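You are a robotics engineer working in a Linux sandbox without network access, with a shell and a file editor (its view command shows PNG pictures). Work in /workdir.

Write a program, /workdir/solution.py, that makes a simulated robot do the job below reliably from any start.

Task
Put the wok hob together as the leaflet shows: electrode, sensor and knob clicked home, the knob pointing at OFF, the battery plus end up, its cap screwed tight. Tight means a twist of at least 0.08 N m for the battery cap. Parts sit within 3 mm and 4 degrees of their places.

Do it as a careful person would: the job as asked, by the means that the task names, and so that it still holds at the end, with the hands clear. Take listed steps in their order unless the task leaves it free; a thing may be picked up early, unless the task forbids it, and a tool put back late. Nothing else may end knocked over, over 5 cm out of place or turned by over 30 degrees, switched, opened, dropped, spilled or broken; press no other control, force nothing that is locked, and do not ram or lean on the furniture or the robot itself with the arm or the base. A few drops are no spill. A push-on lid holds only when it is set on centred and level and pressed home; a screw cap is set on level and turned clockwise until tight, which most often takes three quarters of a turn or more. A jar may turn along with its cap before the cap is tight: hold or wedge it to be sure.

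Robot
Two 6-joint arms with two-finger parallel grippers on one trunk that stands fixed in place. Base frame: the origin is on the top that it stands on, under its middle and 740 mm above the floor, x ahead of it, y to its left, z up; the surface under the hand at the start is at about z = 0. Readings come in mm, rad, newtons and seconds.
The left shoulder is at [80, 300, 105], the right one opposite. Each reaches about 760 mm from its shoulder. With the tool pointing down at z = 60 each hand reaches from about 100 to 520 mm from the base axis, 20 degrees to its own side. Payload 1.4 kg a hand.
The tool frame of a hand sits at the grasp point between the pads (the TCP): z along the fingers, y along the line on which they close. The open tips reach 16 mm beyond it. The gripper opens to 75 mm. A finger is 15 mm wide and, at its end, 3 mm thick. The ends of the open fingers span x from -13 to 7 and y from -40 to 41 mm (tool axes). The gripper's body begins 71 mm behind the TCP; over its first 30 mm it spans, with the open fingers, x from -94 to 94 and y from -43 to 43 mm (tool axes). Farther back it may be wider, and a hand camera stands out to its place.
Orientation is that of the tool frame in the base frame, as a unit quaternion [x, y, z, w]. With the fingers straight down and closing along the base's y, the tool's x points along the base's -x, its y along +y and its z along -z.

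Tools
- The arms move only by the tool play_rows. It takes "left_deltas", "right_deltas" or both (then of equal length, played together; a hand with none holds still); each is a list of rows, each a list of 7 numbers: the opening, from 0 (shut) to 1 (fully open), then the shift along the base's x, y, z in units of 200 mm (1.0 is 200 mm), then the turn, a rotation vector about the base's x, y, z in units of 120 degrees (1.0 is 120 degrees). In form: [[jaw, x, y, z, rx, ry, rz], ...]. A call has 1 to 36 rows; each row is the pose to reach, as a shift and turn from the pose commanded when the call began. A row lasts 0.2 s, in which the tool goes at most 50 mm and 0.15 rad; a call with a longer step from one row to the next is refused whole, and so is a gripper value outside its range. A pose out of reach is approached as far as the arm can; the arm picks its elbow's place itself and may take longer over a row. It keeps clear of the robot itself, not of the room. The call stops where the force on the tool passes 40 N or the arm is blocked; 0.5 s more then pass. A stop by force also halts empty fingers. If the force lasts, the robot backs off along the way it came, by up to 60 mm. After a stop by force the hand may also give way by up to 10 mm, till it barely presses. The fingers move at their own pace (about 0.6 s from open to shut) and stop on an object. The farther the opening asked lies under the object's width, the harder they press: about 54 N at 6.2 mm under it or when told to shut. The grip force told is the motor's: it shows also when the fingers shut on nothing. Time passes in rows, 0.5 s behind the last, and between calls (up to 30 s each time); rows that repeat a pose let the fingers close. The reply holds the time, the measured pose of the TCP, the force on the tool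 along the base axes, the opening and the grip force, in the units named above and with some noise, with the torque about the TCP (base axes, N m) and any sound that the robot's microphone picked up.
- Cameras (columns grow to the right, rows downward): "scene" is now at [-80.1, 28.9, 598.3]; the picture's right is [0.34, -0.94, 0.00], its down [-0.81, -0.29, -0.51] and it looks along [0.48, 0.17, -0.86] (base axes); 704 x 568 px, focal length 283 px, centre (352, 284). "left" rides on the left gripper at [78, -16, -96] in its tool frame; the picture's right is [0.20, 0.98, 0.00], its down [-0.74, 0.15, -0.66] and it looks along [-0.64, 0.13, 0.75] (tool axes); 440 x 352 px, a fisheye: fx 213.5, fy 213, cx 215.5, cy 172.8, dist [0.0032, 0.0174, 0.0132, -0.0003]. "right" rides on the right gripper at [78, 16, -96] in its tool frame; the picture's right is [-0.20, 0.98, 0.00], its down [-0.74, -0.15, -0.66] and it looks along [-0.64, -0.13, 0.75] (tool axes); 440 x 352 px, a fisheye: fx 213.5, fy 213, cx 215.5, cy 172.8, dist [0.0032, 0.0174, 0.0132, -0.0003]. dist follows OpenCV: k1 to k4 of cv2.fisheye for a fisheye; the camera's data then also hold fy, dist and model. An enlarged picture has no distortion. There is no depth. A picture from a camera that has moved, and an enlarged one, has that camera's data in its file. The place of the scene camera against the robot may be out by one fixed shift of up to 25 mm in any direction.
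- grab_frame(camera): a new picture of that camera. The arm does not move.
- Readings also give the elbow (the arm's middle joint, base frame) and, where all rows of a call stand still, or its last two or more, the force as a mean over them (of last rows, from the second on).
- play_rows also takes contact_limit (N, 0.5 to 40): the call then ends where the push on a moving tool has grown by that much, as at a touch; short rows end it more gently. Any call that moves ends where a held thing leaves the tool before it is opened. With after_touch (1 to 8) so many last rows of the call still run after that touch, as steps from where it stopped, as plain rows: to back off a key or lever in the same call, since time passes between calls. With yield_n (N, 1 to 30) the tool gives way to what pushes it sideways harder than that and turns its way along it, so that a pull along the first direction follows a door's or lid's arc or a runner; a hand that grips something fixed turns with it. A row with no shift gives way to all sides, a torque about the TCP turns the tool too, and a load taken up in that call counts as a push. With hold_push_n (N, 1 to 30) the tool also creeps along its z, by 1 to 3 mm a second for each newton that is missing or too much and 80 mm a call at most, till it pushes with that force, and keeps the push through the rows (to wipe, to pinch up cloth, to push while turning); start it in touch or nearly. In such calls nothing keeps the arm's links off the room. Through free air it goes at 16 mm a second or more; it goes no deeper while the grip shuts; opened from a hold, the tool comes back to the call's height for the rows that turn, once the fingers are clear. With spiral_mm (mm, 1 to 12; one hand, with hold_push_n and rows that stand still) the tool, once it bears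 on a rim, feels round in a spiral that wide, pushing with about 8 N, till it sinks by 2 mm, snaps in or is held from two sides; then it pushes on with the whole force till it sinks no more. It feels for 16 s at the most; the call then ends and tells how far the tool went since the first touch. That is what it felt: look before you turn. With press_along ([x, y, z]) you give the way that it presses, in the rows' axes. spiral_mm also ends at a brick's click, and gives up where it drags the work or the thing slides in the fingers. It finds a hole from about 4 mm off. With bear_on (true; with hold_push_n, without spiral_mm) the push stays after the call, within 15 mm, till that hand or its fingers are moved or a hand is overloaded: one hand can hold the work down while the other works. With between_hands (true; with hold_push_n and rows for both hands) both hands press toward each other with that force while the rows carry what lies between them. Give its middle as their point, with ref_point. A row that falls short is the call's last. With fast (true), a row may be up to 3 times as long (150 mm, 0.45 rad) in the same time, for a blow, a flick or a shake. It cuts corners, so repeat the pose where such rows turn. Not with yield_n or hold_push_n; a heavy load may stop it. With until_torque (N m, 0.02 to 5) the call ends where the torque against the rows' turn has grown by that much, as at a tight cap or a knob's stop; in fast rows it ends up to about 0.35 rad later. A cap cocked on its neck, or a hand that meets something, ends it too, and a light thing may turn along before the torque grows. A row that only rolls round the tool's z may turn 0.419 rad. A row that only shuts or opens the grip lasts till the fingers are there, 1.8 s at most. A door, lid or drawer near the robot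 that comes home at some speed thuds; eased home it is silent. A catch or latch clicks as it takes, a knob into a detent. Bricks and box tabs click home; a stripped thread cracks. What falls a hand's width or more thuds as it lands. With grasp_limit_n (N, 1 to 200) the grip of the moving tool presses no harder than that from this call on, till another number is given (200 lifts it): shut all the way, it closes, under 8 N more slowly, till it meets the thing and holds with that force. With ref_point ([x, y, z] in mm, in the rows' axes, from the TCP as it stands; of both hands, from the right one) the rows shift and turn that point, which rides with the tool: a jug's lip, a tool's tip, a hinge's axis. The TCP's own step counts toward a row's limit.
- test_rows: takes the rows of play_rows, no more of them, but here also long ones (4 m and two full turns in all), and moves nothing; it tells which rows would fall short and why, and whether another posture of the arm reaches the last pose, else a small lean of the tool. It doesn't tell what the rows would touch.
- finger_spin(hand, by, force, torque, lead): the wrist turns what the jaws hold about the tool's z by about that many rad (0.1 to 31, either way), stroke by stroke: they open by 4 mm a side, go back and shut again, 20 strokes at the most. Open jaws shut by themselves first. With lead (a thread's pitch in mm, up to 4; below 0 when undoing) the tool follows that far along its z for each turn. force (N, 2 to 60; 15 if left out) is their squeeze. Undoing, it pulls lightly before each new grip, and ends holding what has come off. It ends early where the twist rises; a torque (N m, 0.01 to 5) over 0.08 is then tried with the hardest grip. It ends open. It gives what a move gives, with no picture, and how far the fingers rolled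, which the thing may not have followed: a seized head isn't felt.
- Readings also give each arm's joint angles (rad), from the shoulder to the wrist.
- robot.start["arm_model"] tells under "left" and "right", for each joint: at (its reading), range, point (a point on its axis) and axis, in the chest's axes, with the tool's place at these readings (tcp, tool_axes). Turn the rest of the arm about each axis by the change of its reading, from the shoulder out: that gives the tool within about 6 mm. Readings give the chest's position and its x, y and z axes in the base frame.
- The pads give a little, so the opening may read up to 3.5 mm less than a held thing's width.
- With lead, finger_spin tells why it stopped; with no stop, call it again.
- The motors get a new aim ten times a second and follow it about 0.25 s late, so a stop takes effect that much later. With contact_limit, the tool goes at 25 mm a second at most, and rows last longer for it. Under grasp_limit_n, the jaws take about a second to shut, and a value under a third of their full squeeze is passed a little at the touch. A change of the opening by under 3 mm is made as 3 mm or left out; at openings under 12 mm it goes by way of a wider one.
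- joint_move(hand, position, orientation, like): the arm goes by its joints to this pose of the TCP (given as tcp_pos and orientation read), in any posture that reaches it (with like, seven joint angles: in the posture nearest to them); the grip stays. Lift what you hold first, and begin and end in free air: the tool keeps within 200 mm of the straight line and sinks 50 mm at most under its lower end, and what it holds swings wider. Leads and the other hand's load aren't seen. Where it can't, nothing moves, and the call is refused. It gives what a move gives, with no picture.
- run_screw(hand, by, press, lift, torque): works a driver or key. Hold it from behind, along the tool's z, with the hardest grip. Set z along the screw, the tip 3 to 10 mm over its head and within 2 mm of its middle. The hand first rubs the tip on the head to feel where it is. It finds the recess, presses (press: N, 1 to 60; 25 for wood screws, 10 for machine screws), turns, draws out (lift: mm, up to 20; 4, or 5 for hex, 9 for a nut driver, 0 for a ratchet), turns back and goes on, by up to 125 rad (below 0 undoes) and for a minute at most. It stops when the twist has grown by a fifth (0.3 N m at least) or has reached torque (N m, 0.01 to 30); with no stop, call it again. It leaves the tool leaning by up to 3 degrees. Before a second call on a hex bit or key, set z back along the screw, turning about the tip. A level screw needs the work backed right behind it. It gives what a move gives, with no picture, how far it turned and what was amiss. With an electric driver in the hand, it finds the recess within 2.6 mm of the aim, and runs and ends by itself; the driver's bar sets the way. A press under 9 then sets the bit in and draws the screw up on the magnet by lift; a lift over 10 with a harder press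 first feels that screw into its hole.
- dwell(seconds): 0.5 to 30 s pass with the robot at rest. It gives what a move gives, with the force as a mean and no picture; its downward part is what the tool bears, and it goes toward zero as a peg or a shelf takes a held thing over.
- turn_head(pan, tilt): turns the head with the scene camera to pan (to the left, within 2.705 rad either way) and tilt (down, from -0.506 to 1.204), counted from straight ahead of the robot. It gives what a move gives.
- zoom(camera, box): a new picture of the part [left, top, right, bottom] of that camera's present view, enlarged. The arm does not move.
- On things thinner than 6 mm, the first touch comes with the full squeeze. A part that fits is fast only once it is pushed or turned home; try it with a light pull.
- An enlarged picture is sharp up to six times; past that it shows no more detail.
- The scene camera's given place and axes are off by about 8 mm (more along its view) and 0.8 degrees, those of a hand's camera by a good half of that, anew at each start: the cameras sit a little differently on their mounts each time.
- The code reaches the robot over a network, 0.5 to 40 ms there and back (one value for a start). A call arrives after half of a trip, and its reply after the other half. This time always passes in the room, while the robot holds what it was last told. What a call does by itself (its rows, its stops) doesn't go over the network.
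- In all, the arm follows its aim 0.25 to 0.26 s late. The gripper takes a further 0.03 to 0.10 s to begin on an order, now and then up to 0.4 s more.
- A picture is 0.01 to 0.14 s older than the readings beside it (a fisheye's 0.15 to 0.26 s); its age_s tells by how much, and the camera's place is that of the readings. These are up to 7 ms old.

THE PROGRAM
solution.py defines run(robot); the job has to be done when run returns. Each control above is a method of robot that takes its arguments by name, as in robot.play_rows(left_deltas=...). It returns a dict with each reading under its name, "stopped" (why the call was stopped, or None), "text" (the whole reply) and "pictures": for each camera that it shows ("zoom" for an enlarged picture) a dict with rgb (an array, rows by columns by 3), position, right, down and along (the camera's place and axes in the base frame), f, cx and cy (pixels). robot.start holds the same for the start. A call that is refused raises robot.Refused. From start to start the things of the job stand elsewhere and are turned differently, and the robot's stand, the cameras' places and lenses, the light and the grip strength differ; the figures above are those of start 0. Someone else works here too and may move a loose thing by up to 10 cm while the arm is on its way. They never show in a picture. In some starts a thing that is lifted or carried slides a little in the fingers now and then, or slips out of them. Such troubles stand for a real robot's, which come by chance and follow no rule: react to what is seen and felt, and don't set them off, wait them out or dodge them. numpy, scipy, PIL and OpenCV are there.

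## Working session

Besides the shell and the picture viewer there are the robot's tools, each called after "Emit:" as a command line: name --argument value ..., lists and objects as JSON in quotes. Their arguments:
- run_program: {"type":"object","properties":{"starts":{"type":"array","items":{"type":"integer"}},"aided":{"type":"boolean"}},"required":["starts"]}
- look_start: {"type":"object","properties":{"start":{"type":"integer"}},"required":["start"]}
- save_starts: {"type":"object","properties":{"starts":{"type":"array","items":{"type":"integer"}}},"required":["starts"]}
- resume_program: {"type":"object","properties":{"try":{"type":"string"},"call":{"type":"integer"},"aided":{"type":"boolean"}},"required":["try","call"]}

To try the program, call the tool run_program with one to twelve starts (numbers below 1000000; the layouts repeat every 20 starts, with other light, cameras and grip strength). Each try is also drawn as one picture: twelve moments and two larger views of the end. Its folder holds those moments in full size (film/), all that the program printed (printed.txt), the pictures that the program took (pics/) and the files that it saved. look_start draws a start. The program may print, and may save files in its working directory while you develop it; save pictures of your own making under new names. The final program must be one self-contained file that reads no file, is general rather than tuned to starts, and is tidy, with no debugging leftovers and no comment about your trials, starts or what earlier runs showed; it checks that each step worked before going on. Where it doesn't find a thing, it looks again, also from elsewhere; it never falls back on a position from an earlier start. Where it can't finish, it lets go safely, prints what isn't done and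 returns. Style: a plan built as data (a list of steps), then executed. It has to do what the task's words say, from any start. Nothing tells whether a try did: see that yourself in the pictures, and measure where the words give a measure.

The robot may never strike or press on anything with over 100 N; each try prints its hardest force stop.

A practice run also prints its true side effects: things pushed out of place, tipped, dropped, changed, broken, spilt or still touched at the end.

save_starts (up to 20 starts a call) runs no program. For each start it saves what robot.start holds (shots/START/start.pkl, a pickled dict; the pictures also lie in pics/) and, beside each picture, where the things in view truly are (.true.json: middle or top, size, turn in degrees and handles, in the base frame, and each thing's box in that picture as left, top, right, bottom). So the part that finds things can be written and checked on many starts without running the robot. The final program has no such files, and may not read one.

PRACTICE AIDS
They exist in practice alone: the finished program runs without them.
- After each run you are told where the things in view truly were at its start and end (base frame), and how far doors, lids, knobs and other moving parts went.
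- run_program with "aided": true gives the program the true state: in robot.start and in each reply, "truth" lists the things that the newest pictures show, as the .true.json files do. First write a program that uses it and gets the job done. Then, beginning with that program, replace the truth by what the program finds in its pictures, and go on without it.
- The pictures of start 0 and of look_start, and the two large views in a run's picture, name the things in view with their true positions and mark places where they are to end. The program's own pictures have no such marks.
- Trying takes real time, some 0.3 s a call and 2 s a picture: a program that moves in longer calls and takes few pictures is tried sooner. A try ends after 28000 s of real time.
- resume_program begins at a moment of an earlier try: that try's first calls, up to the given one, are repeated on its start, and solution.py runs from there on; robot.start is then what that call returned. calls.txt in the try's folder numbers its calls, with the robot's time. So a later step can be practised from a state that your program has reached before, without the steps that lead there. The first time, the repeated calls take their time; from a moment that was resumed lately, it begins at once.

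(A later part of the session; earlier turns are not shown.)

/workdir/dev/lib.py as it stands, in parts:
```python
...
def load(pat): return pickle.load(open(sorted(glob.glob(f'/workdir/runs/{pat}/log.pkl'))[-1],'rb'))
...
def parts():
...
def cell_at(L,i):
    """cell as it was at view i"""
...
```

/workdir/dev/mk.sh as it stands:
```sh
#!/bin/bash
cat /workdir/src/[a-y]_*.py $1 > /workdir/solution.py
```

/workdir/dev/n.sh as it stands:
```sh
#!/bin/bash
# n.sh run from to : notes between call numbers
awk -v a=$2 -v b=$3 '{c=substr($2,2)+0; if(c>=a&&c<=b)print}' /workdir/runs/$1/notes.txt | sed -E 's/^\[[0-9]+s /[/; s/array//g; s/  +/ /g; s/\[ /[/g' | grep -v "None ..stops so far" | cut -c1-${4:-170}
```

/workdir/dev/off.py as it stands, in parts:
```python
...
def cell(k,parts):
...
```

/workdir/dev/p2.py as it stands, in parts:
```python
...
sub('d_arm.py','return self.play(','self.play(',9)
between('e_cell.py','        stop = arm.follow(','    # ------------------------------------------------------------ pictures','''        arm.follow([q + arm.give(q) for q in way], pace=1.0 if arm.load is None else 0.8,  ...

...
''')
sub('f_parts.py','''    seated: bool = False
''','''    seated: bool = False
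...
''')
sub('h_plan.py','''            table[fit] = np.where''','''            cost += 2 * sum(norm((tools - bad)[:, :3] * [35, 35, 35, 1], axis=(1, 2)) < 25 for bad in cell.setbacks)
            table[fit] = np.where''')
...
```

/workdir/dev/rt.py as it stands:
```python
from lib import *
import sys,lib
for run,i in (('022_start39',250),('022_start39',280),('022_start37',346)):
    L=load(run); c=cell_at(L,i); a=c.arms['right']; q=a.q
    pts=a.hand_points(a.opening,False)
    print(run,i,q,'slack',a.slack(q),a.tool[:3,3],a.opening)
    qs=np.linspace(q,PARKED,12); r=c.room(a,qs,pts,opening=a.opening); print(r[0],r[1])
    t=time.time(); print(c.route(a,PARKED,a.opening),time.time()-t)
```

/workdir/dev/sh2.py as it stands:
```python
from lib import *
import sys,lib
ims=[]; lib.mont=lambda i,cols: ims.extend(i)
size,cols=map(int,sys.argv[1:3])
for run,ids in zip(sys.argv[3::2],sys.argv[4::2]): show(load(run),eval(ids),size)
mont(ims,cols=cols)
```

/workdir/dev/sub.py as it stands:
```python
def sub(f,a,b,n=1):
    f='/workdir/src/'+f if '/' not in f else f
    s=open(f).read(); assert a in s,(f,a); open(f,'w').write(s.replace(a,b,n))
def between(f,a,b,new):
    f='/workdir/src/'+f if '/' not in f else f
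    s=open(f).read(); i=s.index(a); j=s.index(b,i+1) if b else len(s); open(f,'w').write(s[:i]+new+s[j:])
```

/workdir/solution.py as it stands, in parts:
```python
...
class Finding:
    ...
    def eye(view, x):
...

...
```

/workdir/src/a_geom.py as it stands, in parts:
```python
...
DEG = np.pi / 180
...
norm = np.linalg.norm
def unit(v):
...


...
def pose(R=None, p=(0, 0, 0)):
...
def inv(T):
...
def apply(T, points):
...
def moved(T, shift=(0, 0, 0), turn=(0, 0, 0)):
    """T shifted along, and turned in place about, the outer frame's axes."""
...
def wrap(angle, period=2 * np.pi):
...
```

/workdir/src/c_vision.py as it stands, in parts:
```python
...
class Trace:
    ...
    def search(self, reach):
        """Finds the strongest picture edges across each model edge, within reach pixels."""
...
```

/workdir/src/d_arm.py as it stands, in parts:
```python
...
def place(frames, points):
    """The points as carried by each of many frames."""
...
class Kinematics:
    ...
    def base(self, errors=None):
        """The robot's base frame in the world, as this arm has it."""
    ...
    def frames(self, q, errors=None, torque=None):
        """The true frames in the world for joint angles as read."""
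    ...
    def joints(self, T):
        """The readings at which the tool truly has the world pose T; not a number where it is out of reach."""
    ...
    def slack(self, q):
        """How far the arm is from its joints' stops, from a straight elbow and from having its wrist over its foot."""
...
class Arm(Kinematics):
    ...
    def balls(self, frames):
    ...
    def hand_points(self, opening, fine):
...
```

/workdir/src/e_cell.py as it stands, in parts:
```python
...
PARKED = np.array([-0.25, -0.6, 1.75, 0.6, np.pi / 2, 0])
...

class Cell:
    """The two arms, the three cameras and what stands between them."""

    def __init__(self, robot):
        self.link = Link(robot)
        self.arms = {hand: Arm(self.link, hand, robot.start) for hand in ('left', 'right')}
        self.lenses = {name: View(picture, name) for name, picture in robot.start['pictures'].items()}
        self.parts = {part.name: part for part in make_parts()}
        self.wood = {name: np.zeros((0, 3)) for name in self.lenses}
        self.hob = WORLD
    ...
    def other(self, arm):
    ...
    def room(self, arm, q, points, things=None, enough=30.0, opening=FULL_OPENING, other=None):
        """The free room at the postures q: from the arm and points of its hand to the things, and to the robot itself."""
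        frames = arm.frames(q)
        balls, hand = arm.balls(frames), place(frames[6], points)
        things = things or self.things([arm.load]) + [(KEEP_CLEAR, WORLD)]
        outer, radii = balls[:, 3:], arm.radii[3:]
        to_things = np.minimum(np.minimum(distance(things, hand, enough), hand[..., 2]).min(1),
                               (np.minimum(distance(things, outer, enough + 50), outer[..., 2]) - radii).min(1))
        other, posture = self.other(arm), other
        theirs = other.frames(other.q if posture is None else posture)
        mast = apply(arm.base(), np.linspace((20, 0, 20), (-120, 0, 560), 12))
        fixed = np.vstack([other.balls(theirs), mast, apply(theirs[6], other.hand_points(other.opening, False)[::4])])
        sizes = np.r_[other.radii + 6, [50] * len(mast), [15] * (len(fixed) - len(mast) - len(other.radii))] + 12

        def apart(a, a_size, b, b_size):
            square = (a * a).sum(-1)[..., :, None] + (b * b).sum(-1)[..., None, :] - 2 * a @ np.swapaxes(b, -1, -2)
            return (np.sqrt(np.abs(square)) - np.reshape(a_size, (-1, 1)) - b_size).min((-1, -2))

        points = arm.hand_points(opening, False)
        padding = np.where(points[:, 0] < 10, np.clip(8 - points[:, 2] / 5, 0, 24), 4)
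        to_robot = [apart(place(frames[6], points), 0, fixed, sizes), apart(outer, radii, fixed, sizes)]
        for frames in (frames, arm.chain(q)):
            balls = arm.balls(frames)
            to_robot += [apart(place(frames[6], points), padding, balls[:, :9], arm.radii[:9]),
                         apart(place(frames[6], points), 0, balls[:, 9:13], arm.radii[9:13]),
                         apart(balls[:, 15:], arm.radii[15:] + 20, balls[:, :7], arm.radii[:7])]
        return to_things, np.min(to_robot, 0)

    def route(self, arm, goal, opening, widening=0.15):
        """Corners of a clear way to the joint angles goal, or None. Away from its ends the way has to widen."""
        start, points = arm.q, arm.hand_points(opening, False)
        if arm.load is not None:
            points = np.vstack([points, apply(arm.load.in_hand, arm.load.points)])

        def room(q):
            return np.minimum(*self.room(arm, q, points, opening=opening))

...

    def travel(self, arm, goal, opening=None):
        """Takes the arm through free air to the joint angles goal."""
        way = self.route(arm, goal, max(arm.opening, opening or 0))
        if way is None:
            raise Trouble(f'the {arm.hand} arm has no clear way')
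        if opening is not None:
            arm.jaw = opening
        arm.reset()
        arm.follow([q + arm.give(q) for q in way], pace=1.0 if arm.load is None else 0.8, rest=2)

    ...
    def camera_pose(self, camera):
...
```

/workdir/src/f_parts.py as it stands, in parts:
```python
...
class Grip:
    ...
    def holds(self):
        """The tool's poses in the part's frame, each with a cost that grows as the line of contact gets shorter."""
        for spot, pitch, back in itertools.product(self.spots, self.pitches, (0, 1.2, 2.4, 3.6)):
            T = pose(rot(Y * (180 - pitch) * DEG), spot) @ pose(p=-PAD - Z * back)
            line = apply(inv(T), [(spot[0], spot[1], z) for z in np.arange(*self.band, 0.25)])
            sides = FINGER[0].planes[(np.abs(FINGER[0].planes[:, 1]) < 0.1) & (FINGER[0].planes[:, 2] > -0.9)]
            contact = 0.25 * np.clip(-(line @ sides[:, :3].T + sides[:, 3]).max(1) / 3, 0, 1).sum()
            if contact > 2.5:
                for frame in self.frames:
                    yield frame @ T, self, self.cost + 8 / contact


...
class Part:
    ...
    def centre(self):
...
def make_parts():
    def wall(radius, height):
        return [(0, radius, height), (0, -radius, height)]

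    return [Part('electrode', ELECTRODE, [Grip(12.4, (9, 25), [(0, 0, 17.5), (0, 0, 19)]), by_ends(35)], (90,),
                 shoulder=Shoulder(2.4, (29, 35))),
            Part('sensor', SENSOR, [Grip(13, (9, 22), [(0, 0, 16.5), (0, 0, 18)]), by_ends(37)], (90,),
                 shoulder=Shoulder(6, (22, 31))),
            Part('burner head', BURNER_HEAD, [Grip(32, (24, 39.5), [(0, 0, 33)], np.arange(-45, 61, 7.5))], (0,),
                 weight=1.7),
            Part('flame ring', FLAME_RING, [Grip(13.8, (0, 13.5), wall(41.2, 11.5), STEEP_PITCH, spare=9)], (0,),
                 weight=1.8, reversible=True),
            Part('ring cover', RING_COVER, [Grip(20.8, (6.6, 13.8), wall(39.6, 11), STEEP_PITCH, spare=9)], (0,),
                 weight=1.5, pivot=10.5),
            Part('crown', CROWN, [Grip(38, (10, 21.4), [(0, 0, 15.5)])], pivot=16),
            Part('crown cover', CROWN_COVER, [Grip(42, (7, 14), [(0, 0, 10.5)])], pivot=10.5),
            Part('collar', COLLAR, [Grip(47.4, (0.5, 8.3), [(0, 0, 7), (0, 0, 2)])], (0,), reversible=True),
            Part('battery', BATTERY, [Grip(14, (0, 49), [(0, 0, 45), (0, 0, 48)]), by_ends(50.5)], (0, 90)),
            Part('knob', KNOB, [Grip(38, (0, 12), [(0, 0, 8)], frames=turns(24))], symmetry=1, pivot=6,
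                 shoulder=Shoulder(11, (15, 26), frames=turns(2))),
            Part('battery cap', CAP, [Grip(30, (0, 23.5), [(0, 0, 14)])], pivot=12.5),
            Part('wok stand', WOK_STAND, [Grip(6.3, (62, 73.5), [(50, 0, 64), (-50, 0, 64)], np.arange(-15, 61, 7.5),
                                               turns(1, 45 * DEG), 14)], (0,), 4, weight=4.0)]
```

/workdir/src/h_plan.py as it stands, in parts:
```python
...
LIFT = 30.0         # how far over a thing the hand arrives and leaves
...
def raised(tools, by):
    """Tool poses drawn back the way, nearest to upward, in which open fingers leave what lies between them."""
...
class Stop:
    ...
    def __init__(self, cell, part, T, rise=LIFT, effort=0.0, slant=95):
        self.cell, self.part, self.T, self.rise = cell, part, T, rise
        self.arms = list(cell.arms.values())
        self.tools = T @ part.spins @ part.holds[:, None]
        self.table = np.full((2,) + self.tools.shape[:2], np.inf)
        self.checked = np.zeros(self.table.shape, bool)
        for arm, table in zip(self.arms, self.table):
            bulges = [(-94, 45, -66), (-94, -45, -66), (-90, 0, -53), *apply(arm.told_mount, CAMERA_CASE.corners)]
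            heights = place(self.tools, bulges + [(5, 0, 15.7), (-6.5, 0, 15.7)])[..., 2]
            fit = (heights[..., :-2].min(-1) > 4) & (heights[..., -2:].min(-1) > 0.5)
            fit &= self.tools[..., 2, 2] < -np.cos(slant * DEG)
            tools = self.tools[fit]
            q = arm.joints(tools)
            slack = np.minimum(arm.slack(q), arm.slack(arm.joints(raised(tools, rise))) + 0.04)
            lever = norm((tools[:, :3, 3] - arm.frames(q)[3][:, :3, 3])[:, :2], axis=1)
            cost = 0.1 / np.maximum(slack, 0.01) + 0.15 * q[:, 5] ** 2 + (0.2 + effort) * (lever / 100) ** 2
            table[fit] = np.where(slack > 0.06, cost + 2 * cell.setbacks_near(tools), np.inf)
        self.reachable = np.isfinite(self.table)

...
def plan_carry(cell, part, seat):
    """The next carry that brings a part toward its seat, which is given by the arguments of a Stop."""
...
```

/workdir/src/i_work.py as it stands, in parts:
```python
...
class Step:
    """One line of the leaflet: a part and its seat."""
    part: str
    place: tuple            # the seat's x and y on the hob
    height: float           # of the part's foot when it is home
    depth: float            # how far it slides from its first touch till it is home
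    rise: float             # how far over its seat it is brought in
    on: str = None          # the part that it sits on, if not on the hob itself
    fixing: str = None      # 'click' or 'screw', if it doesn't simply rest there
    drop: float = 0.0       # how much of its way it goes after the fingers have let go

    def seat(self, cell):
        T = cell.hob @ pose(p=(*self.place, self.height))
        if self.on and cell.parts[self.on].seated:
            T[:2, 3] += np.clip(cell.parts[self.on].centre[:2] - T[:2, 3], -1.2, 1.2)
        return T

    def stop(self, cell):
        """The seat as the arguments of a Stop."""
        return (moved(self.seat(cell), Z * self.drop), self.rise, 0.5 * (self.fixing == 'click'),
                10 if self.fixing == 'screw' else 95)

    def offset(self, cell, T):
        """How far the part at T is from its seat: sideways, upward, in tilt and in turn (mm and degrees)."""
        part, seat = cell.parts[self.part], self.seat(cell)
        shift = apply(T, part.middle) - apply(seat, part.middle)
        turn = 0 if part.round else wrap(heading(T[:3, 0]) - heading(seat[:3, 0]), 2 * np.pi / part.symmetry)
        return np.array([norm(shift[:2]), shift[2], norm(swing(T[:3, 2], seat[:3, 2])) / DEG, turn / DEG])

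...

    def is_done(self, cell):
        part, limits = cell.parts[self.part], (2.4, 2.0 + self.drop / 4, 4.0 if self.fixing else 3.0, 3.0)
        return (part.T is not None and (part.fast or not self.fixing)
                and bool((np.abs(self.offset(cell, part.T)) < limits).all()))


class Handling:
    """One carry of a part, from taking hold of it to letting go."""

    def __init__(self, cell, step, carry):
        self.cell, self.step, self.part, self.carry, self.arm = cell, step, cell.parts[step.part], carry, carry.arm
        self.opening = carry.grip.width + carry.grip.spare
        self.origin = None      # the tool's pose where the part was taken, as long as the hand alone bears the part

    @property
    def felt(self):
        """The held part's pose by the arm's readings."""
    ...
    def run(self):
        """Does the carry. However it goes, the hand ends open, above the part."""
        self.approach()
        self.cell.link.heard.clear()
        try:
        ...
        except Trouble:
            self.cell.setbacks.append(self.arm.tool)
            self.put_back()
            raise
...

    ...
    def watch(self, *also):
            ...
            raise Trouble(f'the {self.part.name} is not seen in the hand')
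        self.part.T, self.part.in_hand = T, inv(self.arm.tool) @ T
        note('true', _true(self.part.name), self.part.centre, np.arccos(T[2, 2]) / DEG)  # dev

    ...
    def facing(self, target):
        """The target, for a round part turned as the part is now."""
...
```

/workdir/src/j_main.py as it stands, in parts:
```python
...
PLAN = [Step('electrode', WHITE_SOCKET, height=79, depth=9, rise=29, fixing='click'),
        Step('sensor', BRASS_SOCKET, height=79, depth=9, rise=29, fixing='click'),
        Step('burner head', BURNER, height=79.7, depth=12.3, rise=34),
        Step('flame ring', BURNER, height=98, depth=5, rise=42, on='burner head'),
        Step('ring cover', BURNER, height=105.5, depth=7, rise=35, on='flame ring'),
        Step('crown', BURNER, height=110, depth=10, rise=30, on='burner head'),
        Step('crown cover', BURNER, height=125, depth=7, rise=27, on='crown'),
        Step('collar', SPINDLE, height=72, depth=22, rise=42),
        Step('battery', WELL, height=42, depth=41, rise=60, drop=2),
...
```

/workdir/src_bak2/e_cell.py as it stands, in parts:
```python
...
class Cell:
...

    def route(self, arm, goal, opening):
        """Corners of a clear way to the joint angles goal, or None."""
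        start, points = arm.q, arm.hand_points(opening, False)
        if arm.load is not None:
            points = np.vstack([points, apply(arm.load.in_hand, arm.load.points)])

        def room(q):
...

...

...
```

View /workdir/pics/m.png

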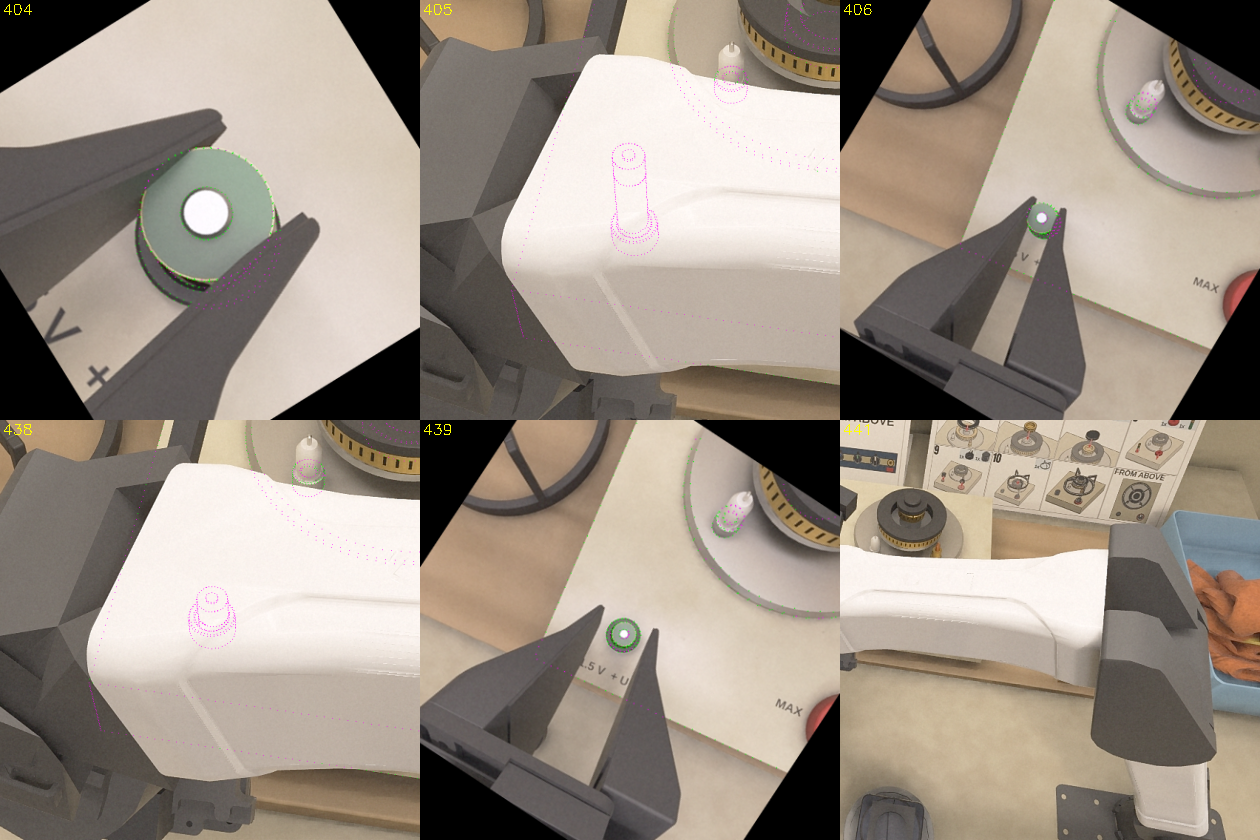

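```bash
cd /workdir/dev; python - <<'EOF'
from sub import *
between('e_cell.py','    def route(self','    def travel(self','''    def route(self, arm, goal, opening):
        """Corners of a clear way to the joint angles goal, or None."""
        router = Router(self, arm, goal, opening)
        return router.plain(0.15) or router.plain(0.03) or router.explore(0.05, 13) or router.explore(0.02, 7)

''')
sub('e_cell.py','''class Cell:
''','''class Router:
    """Finds an arm's way through free air to a goal, as corners in joint angles. Away from its ends it has to widen."""

    def __init__(self, cell, arm, goal, opening):
        self.cell, self.arm, self.opening, self.ends = cell, arm, opening, np.array([arm.q, goal])
        self.points = arm.hand_points(opening, False)
        if arm.load is not None:
            self.points = np.vstack([self.points, apply(arm.load.in_hand, arm.load.points)])
        self.end_room, self.end_places = self.room(self.ends), self.places(self.ends)

    def room(self, q):
        return np.minimum(*self.cell.room(self.arm, q, self.points, opening=self.opening))

    def places(self, q):
        return place(self.arm.frames(q)[6], self.points[::20])

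    def clear(self, way, widening, at_ends=np.inf):
        for a, b in zip(way, way[1:]):
            q = np.linspace(a, b, int(np.abs(b - a) @ [550, 550, 450, 250, 200, 130] / 25) + 2)
            away = norm(self.places(q)[:, None] - self.end_places, axis=-1).min(-1)
            needed = (np.minimum(self.end_room, at_ends) - 3 + widening * away).min(1)
            if not (self.room(q) > np.minimum(needed, 22)).all():
                return False
        return True

    @staticmethod
    def length(way):
        return sum(np.abs(b - a) @ [1.3, 1.3, 1.1, 1, 1, 0.8] for a, b in zip(way, way[1:]))

    def above(self, q, widening):
        """The ways, of one corner or none, on which the hand can rise from the posture q."""
        arm, T = self.arm, self.arm.frames(q)[6]
        outward = unit((T[:3, 3] - apply(arm.base(), arm.foot)) * [1, 1, 0])
        found = [arm.joints(moved(T, Z * up + outward * out, np.cross(outward, Z) * lean * DEG)) for up, out, lean in (
            (40, 0, 0), (40, 0, 10), (50, -40, 0), (60, 40, 15), (90, 0, 0), (90, 0, 20), (160, 0, 10), (160, 0, 35))]
        return [[]] + [[r] for r in found if arm.slack(r) > 0.02 and self.clear([q, r], widening)]

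    def plain(self, widening):
        """The straight way, or else the shortest one that goes up, over and down."""
        start, goal = self.ends
        if self.clear(self.ends, widening):
            return [goal]
        pairs = list(itertools.product(self.above(start, widening), self.above(goal, widening)))
        half = (start + goal) / 2
        middles = [[np.array([half[0], lift, elbow, 1.0, np.pi / 2, half[5]])]
                   for lift, elbow in ((0.0, 1.4), (-0.4, 1.8), (-0.2, 1.3))]
        middles += [[np.array([q[0], -0.2, 1.4, 1.0, np.pi / 2, q[5]]) for q in self.ends]]
        for group in ([[]], middles):
            for way in sorted(([start, *a, *m, *b, goal] for a, b in pairs for m in group), key=self.length)[:50]:
                if self.clear(way, widening):
                    return way[1:]
        return None

    def explore(self, *margins):
        """A way found by growing trees of random steps from both ends till they see each other."""
        random, trees = np.random.default_rng(len(self.cell.setbacks)), [[[q]] for q in self.ends]
        anchors = np.array([*self.ends, *([q[0], -0.2, 1.3, 0.9, np.pi / 2, q[5]] for q in self.ends)])
        for side in (0, 1) * 300:
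            aim = random.dirichlet([0.4] * 4) @ anchors + random.normal(0, 0.25, 6)
            twig = min(trees[side], key=lambda way: self.length([way[-1], aim]))
            q = twig[-1] + unit(aim - twig[-1]) * random.uniform(0.05, 0.5)
            if self.arm.slack(q) > 0.02 and self.clear([twig[-1], q], *margins):
                trees[side].append(twig + [q])
                out, back = (min(tree, key=lambda way: self.length([way[-1], q])) for tree in trees)
                if self.clear([out[-1], back[-1]], *margins):
                    return self.shortened(out + back[::-1], margins)
        return None

    def shortened(self, way, margins):
        if len(way) == 1:
            return []
        farthest = next((i for i in range(len(way) - 1, 1, -1) if self.clear([way[0], way[i]], *margins)), 1)
        return [way[farthest]] + self.shortened(way[farthest:], margins)


class Cell:
''')
sub('i_work.py','''            self.cell.setbacks.append(self.arm.tool)
''','''            self.cell.setbacks += [self.arm.tool, raised(self.arm.tool, -LIFT)]
''')
sub('f_parts.py','''        """The tool's poses in the part's frame, each with a cost that grows as the line of contact gets shorter."""
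''','''        """The tool's poses in the part's frame, each with a cost.

        That grows as the line of contact gets shorter, and as the hand's camera comes to see the part end-on."""
''')
sub('f_parts.py',"self.cost + 8 / contact","self.cost + 8 / contact + max(0, 3 - abs(pitch + 37) / 10)")
sub('h_plan.py','''            lever = norm((tools[:, :3, 3] - arm.frames(q)[3][:, :3, 3])[:, :2], axis=1)
            cost = 0.1 / np.maximum(slack, 0.01) + 0.15 * q[:, 5] ** 2 + (0.2 + effort) * (lever / 100) ** 2
''','''            frames = arm.frames(q)
            lever = norm((tools[:, :3, 3] - frames[3][:, :3, 3])[:, :2], axis=1)
            hidden = (norm(np.cross(arm.balls(frames) - eye, unit(T[:3, 3] - eye)), axis=2) < arm.radii + 8).any(1)
            cost = 0.1 / np.maximum(slack, 0.01) + 0.15 * q[:, 5] ** 2 + (0.2 + effort) * (lever / 100) ** 2 + 0.7 * hidden
''')
sub('h_plan.py','''        self.arms = list(cell.arms.values())
''','''        self.arms, eye = list(cell.arms.values()), cell.camera_pose('scene')[:3, 3]
''')
# placing tolerance
between('i_work.py','    def seat(self, cell):','    def stop(self','''    def place_on(self, hob):
        return hob @ pose(p=(*self.place, self.height))

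    def seat(self, cell):
        """Where the part is to be put: at its place, but centred on the part that it fits into."""
        T = self.place_on(cell.hob)
        if self.into and cell.parts[self.into].seated:
            T[:2, 3] += np.clip(cell.parts[self.into].centre[:2] - T[:2, 3], -1.2, 1.2)
        return T

''')
sub('i_work.py',"    on: str = None          # the part that it sits on, if not on the hob itself","    into: str = None        # the loose part, if any, into which it fits closely")
sub('i_work.py',"rise=42, on='burner head')","rise=42)")
sub('i_work.py',"rise=35, on='flame ring')","rise=35)")
sub('i_work.py'," on='"," into='",9)
sub('i_work.py','''is from its seat: sideways''','''is from its place: sideways''')
sub('i_work.py',"cell.parts[self.part], self.seat(cell)\n        shift","cell.parts[self.part], self.place_on(cell.hob)\n        shift")
between('i_work.py','    def is_done(self, cell):','\n\nclass Handling','''    def is_done(self, cell):
        """Whether the part is home. A loose one that sits near the edge of what is allowed is worth another try."""
        part = cell.parts[self.part]
        limits = (2.6, 2.2, 5, 3) if self.fixing else (min(1.6 + 0.25 * part.attempts, 2.8), 2 + self.drop / 4, 3, 3)
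        return (part.T is not None and (part.fast or not self.fixing)
                and bool((np.abs(self.offset(cell, part.T)) < limits).all()))
''')
EOF
cat >> rt.py <<'EOF'
    r=Router(c,a,PARKED,a.opening)
    for k in range(3):
        c.setbacks.append(np.eye(4)); t=time.time(); w=r.explore(.05,13); print(w and len(w),w and r.length([q]+w),time.time()-t)
EOF
python rt.py | grep -v '^\[[0-9 ]'; cat > pl.py <<'EOF'
from lib import *
import sys,lib
for run in sys.argv[2:]:
    L=load(run)
    for name in sys.argv[1].split(','):
        s=[s for s in L['notes'] if f'] {name} cost' in s]
        if not s: continue
        i=int(re.search(r' v(\d+)',s[0])[1]); c=cell_at(L,i-1); p=c.parts[name]; st=[x for x in PLAN if x.part==name][0]
        if p.T is None: continue
        out=[]; lib.note=lambda *a: out.append(f'{a[2]:.2f} {a[3]}')
        plan_carry(c,p,st.stop(c)); print(run[4:],s[0].split('] ',1)[1],'->',out[-1])
EOF
sed -i 's/wall(39.6, 11), STEEP_PITCH, spare=9/wall(39.6, 11), STEEP_PITCH, spare=14/; s/wall(41.2, 11.5), STEEP_PITCH, spare=9)/wall(41.2, 11.5), STEEP_PITCH, spare=14)/' ../src/f_parts.py; python pl.py 'flame ring,ring cover,battery,electrode' 022_start{37,39,26,27,32}
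```

```text
Traceback (most recent call last):
  File "<stdin>", line 118, in <module>
  File "/workdir/dev/sub.py", line 3, in sub
    s=open(f).read(); assert a in s,(f,a); open(f,'w').write(s.replace(a,b,n))
                             ^^^^^^
AssertionError: ('/workdir/src/i_work.py', "rise=42, on='burner head')")
Traceback (most recent call last):
  File "/workdir/dev/rt.py", line 1, in <module>
    from lib import *
  File "/workdir/dev/lib.py", line 2, in <module>
    for _f in sorted(glob.glob('/workdir/src/[a-y]_*.py')): exec(compile(open(_f).read(),_f,'exec'))
                                                            ~~~~^^^^^^^^^^^^^^^^^^^^^^^^^^^^^^^^^^^^
  File "/workdir/src/j_main.py", line 6, in <module>
    Step('flame ring', BURNER, height=98, depth=5, rise=42, on='burner head'),
    ~~~~^^^^^^^^^^^^^^^^^^^^^^^^^^^^^^^^^^^^^^^^^^^^^^^^^^^^^^^^^^^^^^^^^^^^^
TypeError: Step.__init__() got an unexpected keyword argument 'on'
Traceback (most recent call last):
  File "/workdir/dev/pl.py", line 1, in <module>
    from lib import *
  File "/workdir/dev/lib.py", line 2, in <module>
    for _f in sorted(glob.glob('/workdir/src/[a-y]_*.py')): exec(compile(open(_f).read(),_f,'exec'))
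                                                            ~~~~^^^^^^^^^^^^^^^^^^^^^^^^^^^^^^^^^^^^
  File "/workdir/src/j_main.py", line 6, in <module>
    Step('flame ring', BURNER, height=98, depth=5, rise=42, on='burner head'),
    ~~~~^^^^^^^^^^^^^^^^^^^^^^^^^^^^^^^^^^^^^^^^^^^^^^^^^^^^^^^^^^^^^^^^^^^^^
TypeError: Step.__init__() got an unexpected keyword argument 'on'
```

```bash
cd /workdir/dev; python - <<'EOF'
from sub import *
sub('j_main.py',"rise=42, on='burner head')","rise=42)")
sub('j_main.py',"rise=35, on='flame ring')","rise=35)")
sub('j_main.py'," on='"," into='",9)
sub('i_work.py','''is from its seat: sideways''','''is from its place: sideways''')
sub('i_work.py',"cell.parts[self.part], self.seat(cell)\n        shift","cell.parts[self.part], self.place_on(cell.hob)\n        shift")
between('i_work.py','    def is_done(self, cell):','\n\nclass Handling','''    def is_done(self, cell):
        """Whether the part is home. A loose one that sits near the edge of what is allowed is worth another try."""
        part = cell.parts[self.part]
        limits = (2.6, 2.2, 5, 3) if self.fixing else (min(1.6 + 0.25 * part.attempts, 2.8), 2 + self.drop / 4, 3, 3)
        return (part.T is not None and (part.fast or not self.fixing)
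                and bool((np.abs(self.offset(cell, part.T)) < limits).all()))
''')
EOF
sed -n 1,52p ../src/i_work.py | tail -38; grep -n "spare=" ../src/f_parts.py; python rt.py | grep -v '^\[[0-9 ]';  python pl.py 'flame ring,ring cover,battery,electrode' 022_start{37,39,26,27,32}
```

```text
    fixing: str = None      # 'click' or 'screw', if it doesn't simply rest there
    drop: float = 0.0       # how much of its way it goes after the fingers have let go

    def place_on(self, hob):
        return hob @ pose(p=(*self.place, self.height))

    def seat(self, cell):
        """Where the part is to be put: at its place, but centred on the part that it fits into."""
        T = self.place_on(cell.hob)
        if self.into and cell.parts[self.into].seated:
            T[:2, 3] += np.clip(cell.parts[self.into].centre[:2] - T[:2, 3], -1.2, 1.2)
        return T

    def stop(self, cell):
        """The seat as the arguments of a Stop."""
        return (moved(self.seat(cell), Z * self.drop), self.rise, 0.5 * (self.fixing == 'click'),
                10 if self.fixing == 'screw' else 95)

    def offset(self, cell, T):
        """How far the part at T is from its place: sideways, upward, in tilt and in turn (mm and degrees)."""
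        part, seat = cell.parts[self.part], self.place_on(cell.hob)
        shift = apply(T, part.middle) - apply(seat, part.middle)
        turn = 0 if part.round else wrap(heading(T[:3, 0]) - heading(seat[:3, 0]), 2 * np.pi / part.symmetry)
        return np.array([norm(shift[:2]), shift[2], norm(swing(T[:3, 2], seat[:3, 2])) / DEG, turn / DEG])

    def is_in(self, cell):
        """Whether the part sticks in its seat, if not yet home."""
        return bool((np.abs(self.offset(cell, cell.parts[self.part].T)) < (2.5, 6, 6, 3)).all())

    def is_done(self, cell):
        """Whether the part is home. A loose one that sits near the edge of what is allowed is worth another try."""
        part = cell.parts[self.part]
        limits = (2.6, 2.2, 5, 3) if self.fixing else (min(1.6 + 0.25 * part.attempts, 2.8), 2 + self.drop / 4, 3, 3)
        return (part.T is not None and (part.fast or not self.fixing)
                and bool((np.abs(self.offset(cell, part.T)) < limits).all()))


class Handling:
129:            Part('flame ring', FLAME_RING, [Grip(13.8, (0, 13.5), wall(41.2, 11.5), STEEP_PITCH, spare=14)], (0,),
131:            Part('ring cover', RING_COVER, [Grip(20.8, (6.6, 13.8), wall(39.6, 11), STEEP_PITCH, spare=14)], (0,),
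022_start39 250 [-0.36 -0.44  2.32  1.48  1.96  1.98] slack 0.05546739398299638 [-205.63 -400.97   84.63] 12.5
[array([-0.35, -0.52,  2.14,  1.49,  2.02,  1.99]), array([-0.25, -0.6 ,  1.75,  0.6 ,  1.57,  0.  ])] 0.07883739471435547
3 4.2953344441572 0.16783809661865234
2 4.862577191462259 0.37619543075561523
2 3.833005722267914 0.14209651947021484
022_start39 280 [-0.35 -0.46  2.32  1.49  1.95  2.  ] slack 0.0464800804311869 [-205.76 -397.87   84.58] 25.6
[array([-0.34, -0.53,  2.14,  1.49,  2.  ,  2.01]), array([-0.25, -0.6 ,  1.75,  0.6 ,  1.57,  0.  ])] 0.07524251937866211
2 4.217448631266201 0.3763096332550049
2 4.389508226016867 0.45213890075683594
2 3.8092561818994612 0.18616986274719238
022_start37 346 [-1.16 -0.11  2.27  1.32  1.25  0.72] slack 0.22015821040438577 [-179.22 -407.31   84.34] 12.5
[array([-1.22, -0.25,  2.21,  1.42,  1.18,  0.61]), array([-0.25, -0.57,  1.46,  0.86,  1.57, -0.  ]), array([-0.25, -0.6 ,  1.75,  0.6 ,  1.57,  0.  ])] 0.26476287841796875
3 4.5469757996246285 0.09914660453796387
2 3.998800578888088 0.5958213806152344
3 4.3526974689066735 0.24602746963500977
start37 flame ring cost 2.66 [('R', 23, 13.8, 2.1, '')] -> 2.66 [('R', 23, 13.8, 2.1, '')]
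start37 ring cover cost 1.71 [('R', 23, 20.8, 1.2, '')] -> 1.71 [('R', 23, 20.8, 1.2, '')]
start37 battery cost 3.20 [('R', -30, 14, 0.9, '')] -> 4.32 [('R', 30, 14, 1.4, '')]
start37 electrode cost 5.57 [('L', -45, 12.4, 1.3, '')] -> 8.47 [('L', -45, 12.4, 3.5, '')]
start39 flame ring cost 2.86 [('R', 30, 13.8, 2.0, '')] -> 2.87 [('R', 30, 13.8, 2.0, '')]
start39 ring cover cost 1.77 [('R', 30, 20.8, 1.1, '')] -> 1.77 [('R', 30, 20.8, 1.1, '')]
start39 battery cost 3.32 [('R', -30, 14, 0.9, '')] -> 5.34 [('R', 23, 14, 0.9, '')]
start39 electrode cost 16.24 [('R', 30, 35, 3.1, [-82.0, -175.0, 18.0]), ('L', 60, 12.4, 0.9, '')] -> 17.01 [('R', 30, 35, 3.7, [-82.0, -175.0, 18.0]), ('L', 60, 12.4, 0.9, '')]
start26 flame ring cost 3.25 [('R', 38, 13.8, 1.9, '')] -> 3.26 [('R', 38, 13.8, 1.9, '')]
start26 ring cover cost 1.88 [('L', 38, 20.8, 1.1, '')] -> 1.88 [('L', 38, 20.8, 1.1, '')]
start26 battery cost 2.13 [('L', 45, 14, 0.8, '')] -> 2.13 [('L', 45, 14, 0.8, '')]
start26 electrode cost 3.99 [('L', -45, 12.4, 1.2, '')] -> 4.73 [('R', 52, 12.4, 1.2, '')]
start27 flame ring cost 2.65 [('R', 23, 13.8, 2.1, '')] -> 2.65 [('R', 23, 13.8, 2.1, '')]
start27 ring cover cost 1.69 [('R', 23, 20.8, 1.2, '')] -> 1.69 [('R', 23, 20.8, 1.2, '')]
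start27 battery cost 1.63 [('R', 30, 14, 0.9, '')] -> 1.63 [('R', 30, 14, 0.9, '')]
start27 electrode cost 4.54 [('L', -45, 12.4, 1.2, '')] -> 6.74 [('L', -45, 12.4, 3.4, '')]
start32 flame ring cost 2.92 [('L', 30, 13.8, 2.0, '')] -> 2.92 [('L', 30, 13.8, 2.0, '')]
start32 ring cover cost 1.61 [('L', 23, 20.8, 1.2, '')] -> 1.61 [('L', 23, 20.8, 1.2, '')]
start32 battery cost 1.48 [('L', 23, 14, 0.9, '')] -> 1.48 [('L', 23, 14, 0.9, '')]
start32 electrode cost 5.39 [('L', -45, 12.4, 1.3, '')] -> 7.59 [('L', -45, 12.4, 3.5, '')]
```

```bash
cd /workdir/dev; ./mk.sh; grep -E "electrode cost|TROUBLE|PUT electrode|SLID|STALL|squeeze|found electrode|GONE|grip" ../runs/022_start22/notes.txt | head -32| cut -d' ' -f2- | cut -c1-170;  grep -B12 "sensor is not seen" ../runs/022_start37/notes.txt | cut -d' ' -f2- | cut -c1-130
```

```text
c66 v46] found electrode 2 0.73 [ -93.33 -258.29   18.68] 87.17 true None
c69 v49] electrode cost 15.25 [('R', 30, 35, 3.1, [-108.0, -175.0, 18.0]), ('L', 60, 12.4, 0.9, '')]
c83 v51] grip 33.80 56.10 [3.4, 1.3, 1.5]
c86 v53] SLID [-1.61  0.95  0.15] [-0.04  0.08 -9.84]
c86 v53] electrode cost 12.61 [('R', -26, 35, 0.0, [-108.0, -175.0, 18.0]), ('L', 60, 12.4, 0.9, '')]
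c91 v56] SLID [-0.96  0.51 -0.11] [-0.1  -3.29 -9.96]
c91 v56] electrode cost 11.85 [('R', 132, 35, 0.0, [-108.0, -175.0, 18.0]), ('L', 60, 12.4, 0.9, '')]
c96 v59] SLID [ 0.43 -1.38 -0.03] [ 0.11 -0.57 22.02]
c96 v59] electrode cost 12.31 [('R', 134, 35, 0.0, [-108.0, -175.0, 18.0]), ('L', 60, 12.4, 0.9, '')]
c101 v62] SLID [ 2.61  0.51 -0.21] [-2.7   3.91 21.99]
c101 v62] electrode cost 15.47 [('R', -11, 35, 0.0, [-218.0, -175.0, 6.0]), ('L', -52, 12.4, 1.3, '')]
c118 v66] PUT electrode [313.74 -88.9   90.02   0.  ] None
c121 v69] electrode cost 5.97 [('L', -52, 12.4, 1.0, '')]
c125 v71] TROUBLE the electrode is not where it was
c132 v78] found electrode 0 0.84 [-309.13 -160.59    6.2 ] 90.08 true None
c132 v78] squeeze left 12.40 -0.07 [ 0.08 -0.63 -1.    0.46  0.32  0.88]
c132 v78] squeeze left 35 -0.15 [-0.18 -0.93 -0.16 -1.    0.48  0.91]
c132 v78] squeeze right 12.40 0.43 [-0.42  0.32 -0.48  0.23 -0.78 -0.62]
c132 v78] squeeze right 35 -0.23 [ 0.36  0.67 -0.01  0.71  0.19 -0.59]
c132 v78] electrode cost 17.65 [('L', -100, 12.4, 4.4, [-108.0, -175.0, 18.0]), ('L', 60, 12.4, 0.9, '')]
c132 v78] TROUBLE the left arm has no clear way
c135 v81] squeeze left 12.40 -0.48 [-0.22 -0.43 -0.96  0.65  0.61  0.89]
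c135 v81] squeeze left 35 0.02 [ 0.52 -0.8   0.12 -1.    0.16  0.53]
c135 v81] squeeze right 12.40 0.28 [-0.13  0.29 -0.01 -0.24  0.74 -0.03]
c135 v81] squeeze right 35 -0.22 [ 0.04  0.75 -0.24  0.84 -0.34 -0.42]
c135 v81] electrode cost 18.69 [('L', -142, 35, 5.4, [-218.0, 400.0, 6.0]), ('L', 60, 12.4, 0.9, '')]
c147 v85] grip 28.00 55.90 [0.9, -0.6, 0.1]
c155 v87] PUT electrode [361.06 -88.99  88.9    0.  ] None
c155 v87] TROUBLE the electrode is not between the pads
c158 v90] electrode cost 24.20 [('R', 128, 12.4, 1.3, [-247.0, -187.0, 6.0]), ('L', -82, 12.4, 0.8, [-108.0, -175.0, 18.0]), ('L', 60, 12.4, 0.9, '')]
c166 v92] grip 11.00 55.90 [0.5, 0.6, 1.7]
c185 v98] PUT electrode [311.15 -88.83  89.89   0.  ] None
c185 v82]   h 27.27 27.44 [-0.02 -0.28] [ 0.01  0.02 -0.05] [0.6, 1.3, 1.6]
c186 v82]   h 24.27 24.91 [0.25 0.6 ] [ 0.01 -0.01  0.05] [-0.1, 0.1, 2.3]
c187 v82]   h 21.27 22.16 [-0.67 -0.8 ] [-0.07  0.08 -0.03] [0.4, -0.5, 1.1]
c188 v82]   h 18.27 19.26 [0.29 0.34] [ 0.01  0.02 -0.03] [-0.2, 0.5, 0.5]
c189 v82]   h 15.27 15.38 [0.55 0.25] [-0.03 -0.02 -0.01] [-0.4, -0.4, 1.4]
c190 v82]   h 12.27 13.16 [-0.49 -0.49] [-0.08  0.08 -0.03] [-0.7, 0.2, 0.8]
c191 v82]   h 9.27 12.83 [-2.18 -1.17] [-0.44  0.55  0.1 ] [-0.3, -0.4, 2.7]
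c192 v82]   h 6.27 12.92 [-3.75 -2.69] [-0.65  1.09  0.15] [-0.3, -0.6, 2.6]
c197 v82] settle 0 [2.03 2.26 3.65] [ 0.35 -0.45  0.12]
c199 v84] measure sensor [82, 83] 0.74 [131.   0.] [170.   0.] x [ 0.31 -0.31  0.78] [ 0.01  0.73 -0.22] cam [ 0.36 -0.43 -0.26]
c199 v84] measure sensor [82, 83] 0.74 [131.   0.] [170.   0.] x [ 0.09  0.04 -0.17] [ 0.01  0.69 -0.23] cam [-0.07  0.05 -0.02]
c199 v84] PUT sensor [163.76 -77.64  90.29   0.  ] None
c199 v84] TROUBLE the sensor is not seen in the hand
```

```bash
cd /workdir/dev; python - <<'EOF'
from sub import *
sub('i_work.py','''        self.part.T, self.part.in_hand = T, inv(self.arm.tool) @ T
''','''        self.part.T = self.facing(T)
        self.part.in_hand = inv(self.arm.tool) @ self.part.T
''')
EOF
./n.sh 022_start37 150 180 130 | grep -v " h \|settle" | awk '!/measure/ || ++n%6==1' | cut -c1-130; ./n.sh 022_start22 166 175 130 | grep -v " h \|settle" | awk '!/measure/ || ++n%6==1' | cut -c1-130; python sh2.py 330 4 022_start37 '78,79,80,81,' 022_start22 '92,93,94,95,'
```

```text
[c158 v75] measure sensor [73, 74] 0.88 [164. 60.] [178.6 67.2] x [-0.56 1.31 1.05] [0. 0.25 -0.44] cam [1.76 0.08 0.97]
[c158 v75] PUT sensor [167.65 -77.95 89.75 0. ] None
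[c158 v75] STATE
[c159 v76] HOB 0.99 [0.04 0.01 0. 0. -0. -0.01]
[c161 v78] sensor cost 4.33 [('R', -45, 13, 1.4, '')]
[c164 v80] true None [-75.22 -199.21 19.24]
[c174 v80] grip 11.50 59.00 [1.1, 0.4, 1.0]
[c177 v82] measure sensor [80, 81] 0.27 [40. 0.] [138. 0.] x [-5.51 0.8 0.07] [1.79 -1.02 4.37] cam [-0.1 -0.05 1.69]
[c166 v92] grip 11.00 55.90 [0.5, 0.6, 1.7]
[c169 v94] measure electrode [92, 93] 0.76 [86. 32.] [111.6 36. ] x [-0.04 -0.42 -0.07] [-0.12 -0.07 -0.16] cam [0.72 0.14 0.28]
[c169 v94] true None [-309.93 -159.96 37.7 ] 90.23
[c173 v96] true None [-234.76 -173.97 24.81] 89.75
```

View /workdir/pics/m.png

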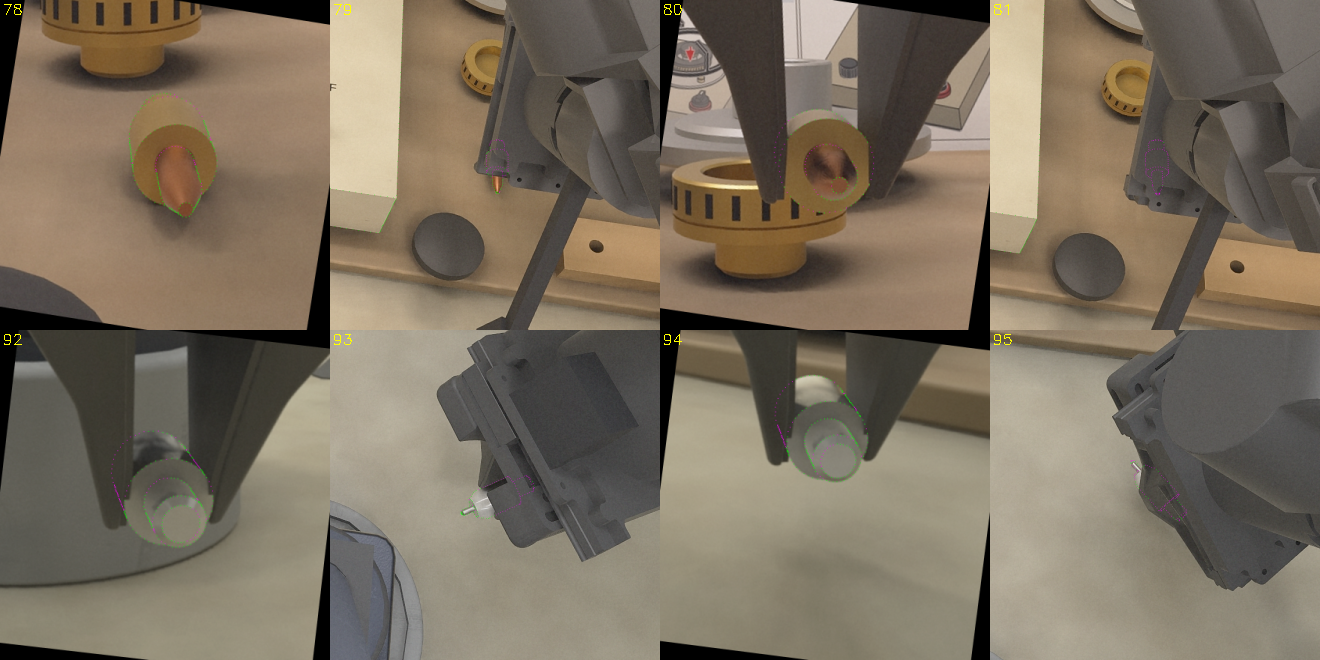

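```bash
cd /workdir/dev; grep -n -A3 "^def wrap" ../src/a_geom.py; python - <<'EOF'
from sub import *
sub('f_parts.py',"abs(pitch + 37) / 10","abs(wrap(pitch + 37, 180)) / 10")
EOF
./mk.sh; python pl.py 'sensor' 022_start37; cp -r ../src ../src_bak5
```

```text
75:def wrap(angle, period=2 * np.pi):
76-    return (angle + period / 2) % period - period / 2
77-
78-
start37 sensor cost 15.39 [('R', -103, 13, 2.9, [-56.0, -200.0, 18.0]), ('R', -45, 13, 1.4, '')] -> 15.96 [('R', -103, 13, 2.9, [25.0, -256.0, 18.0]), ('R', 75, 13, 0.9, '')]
```

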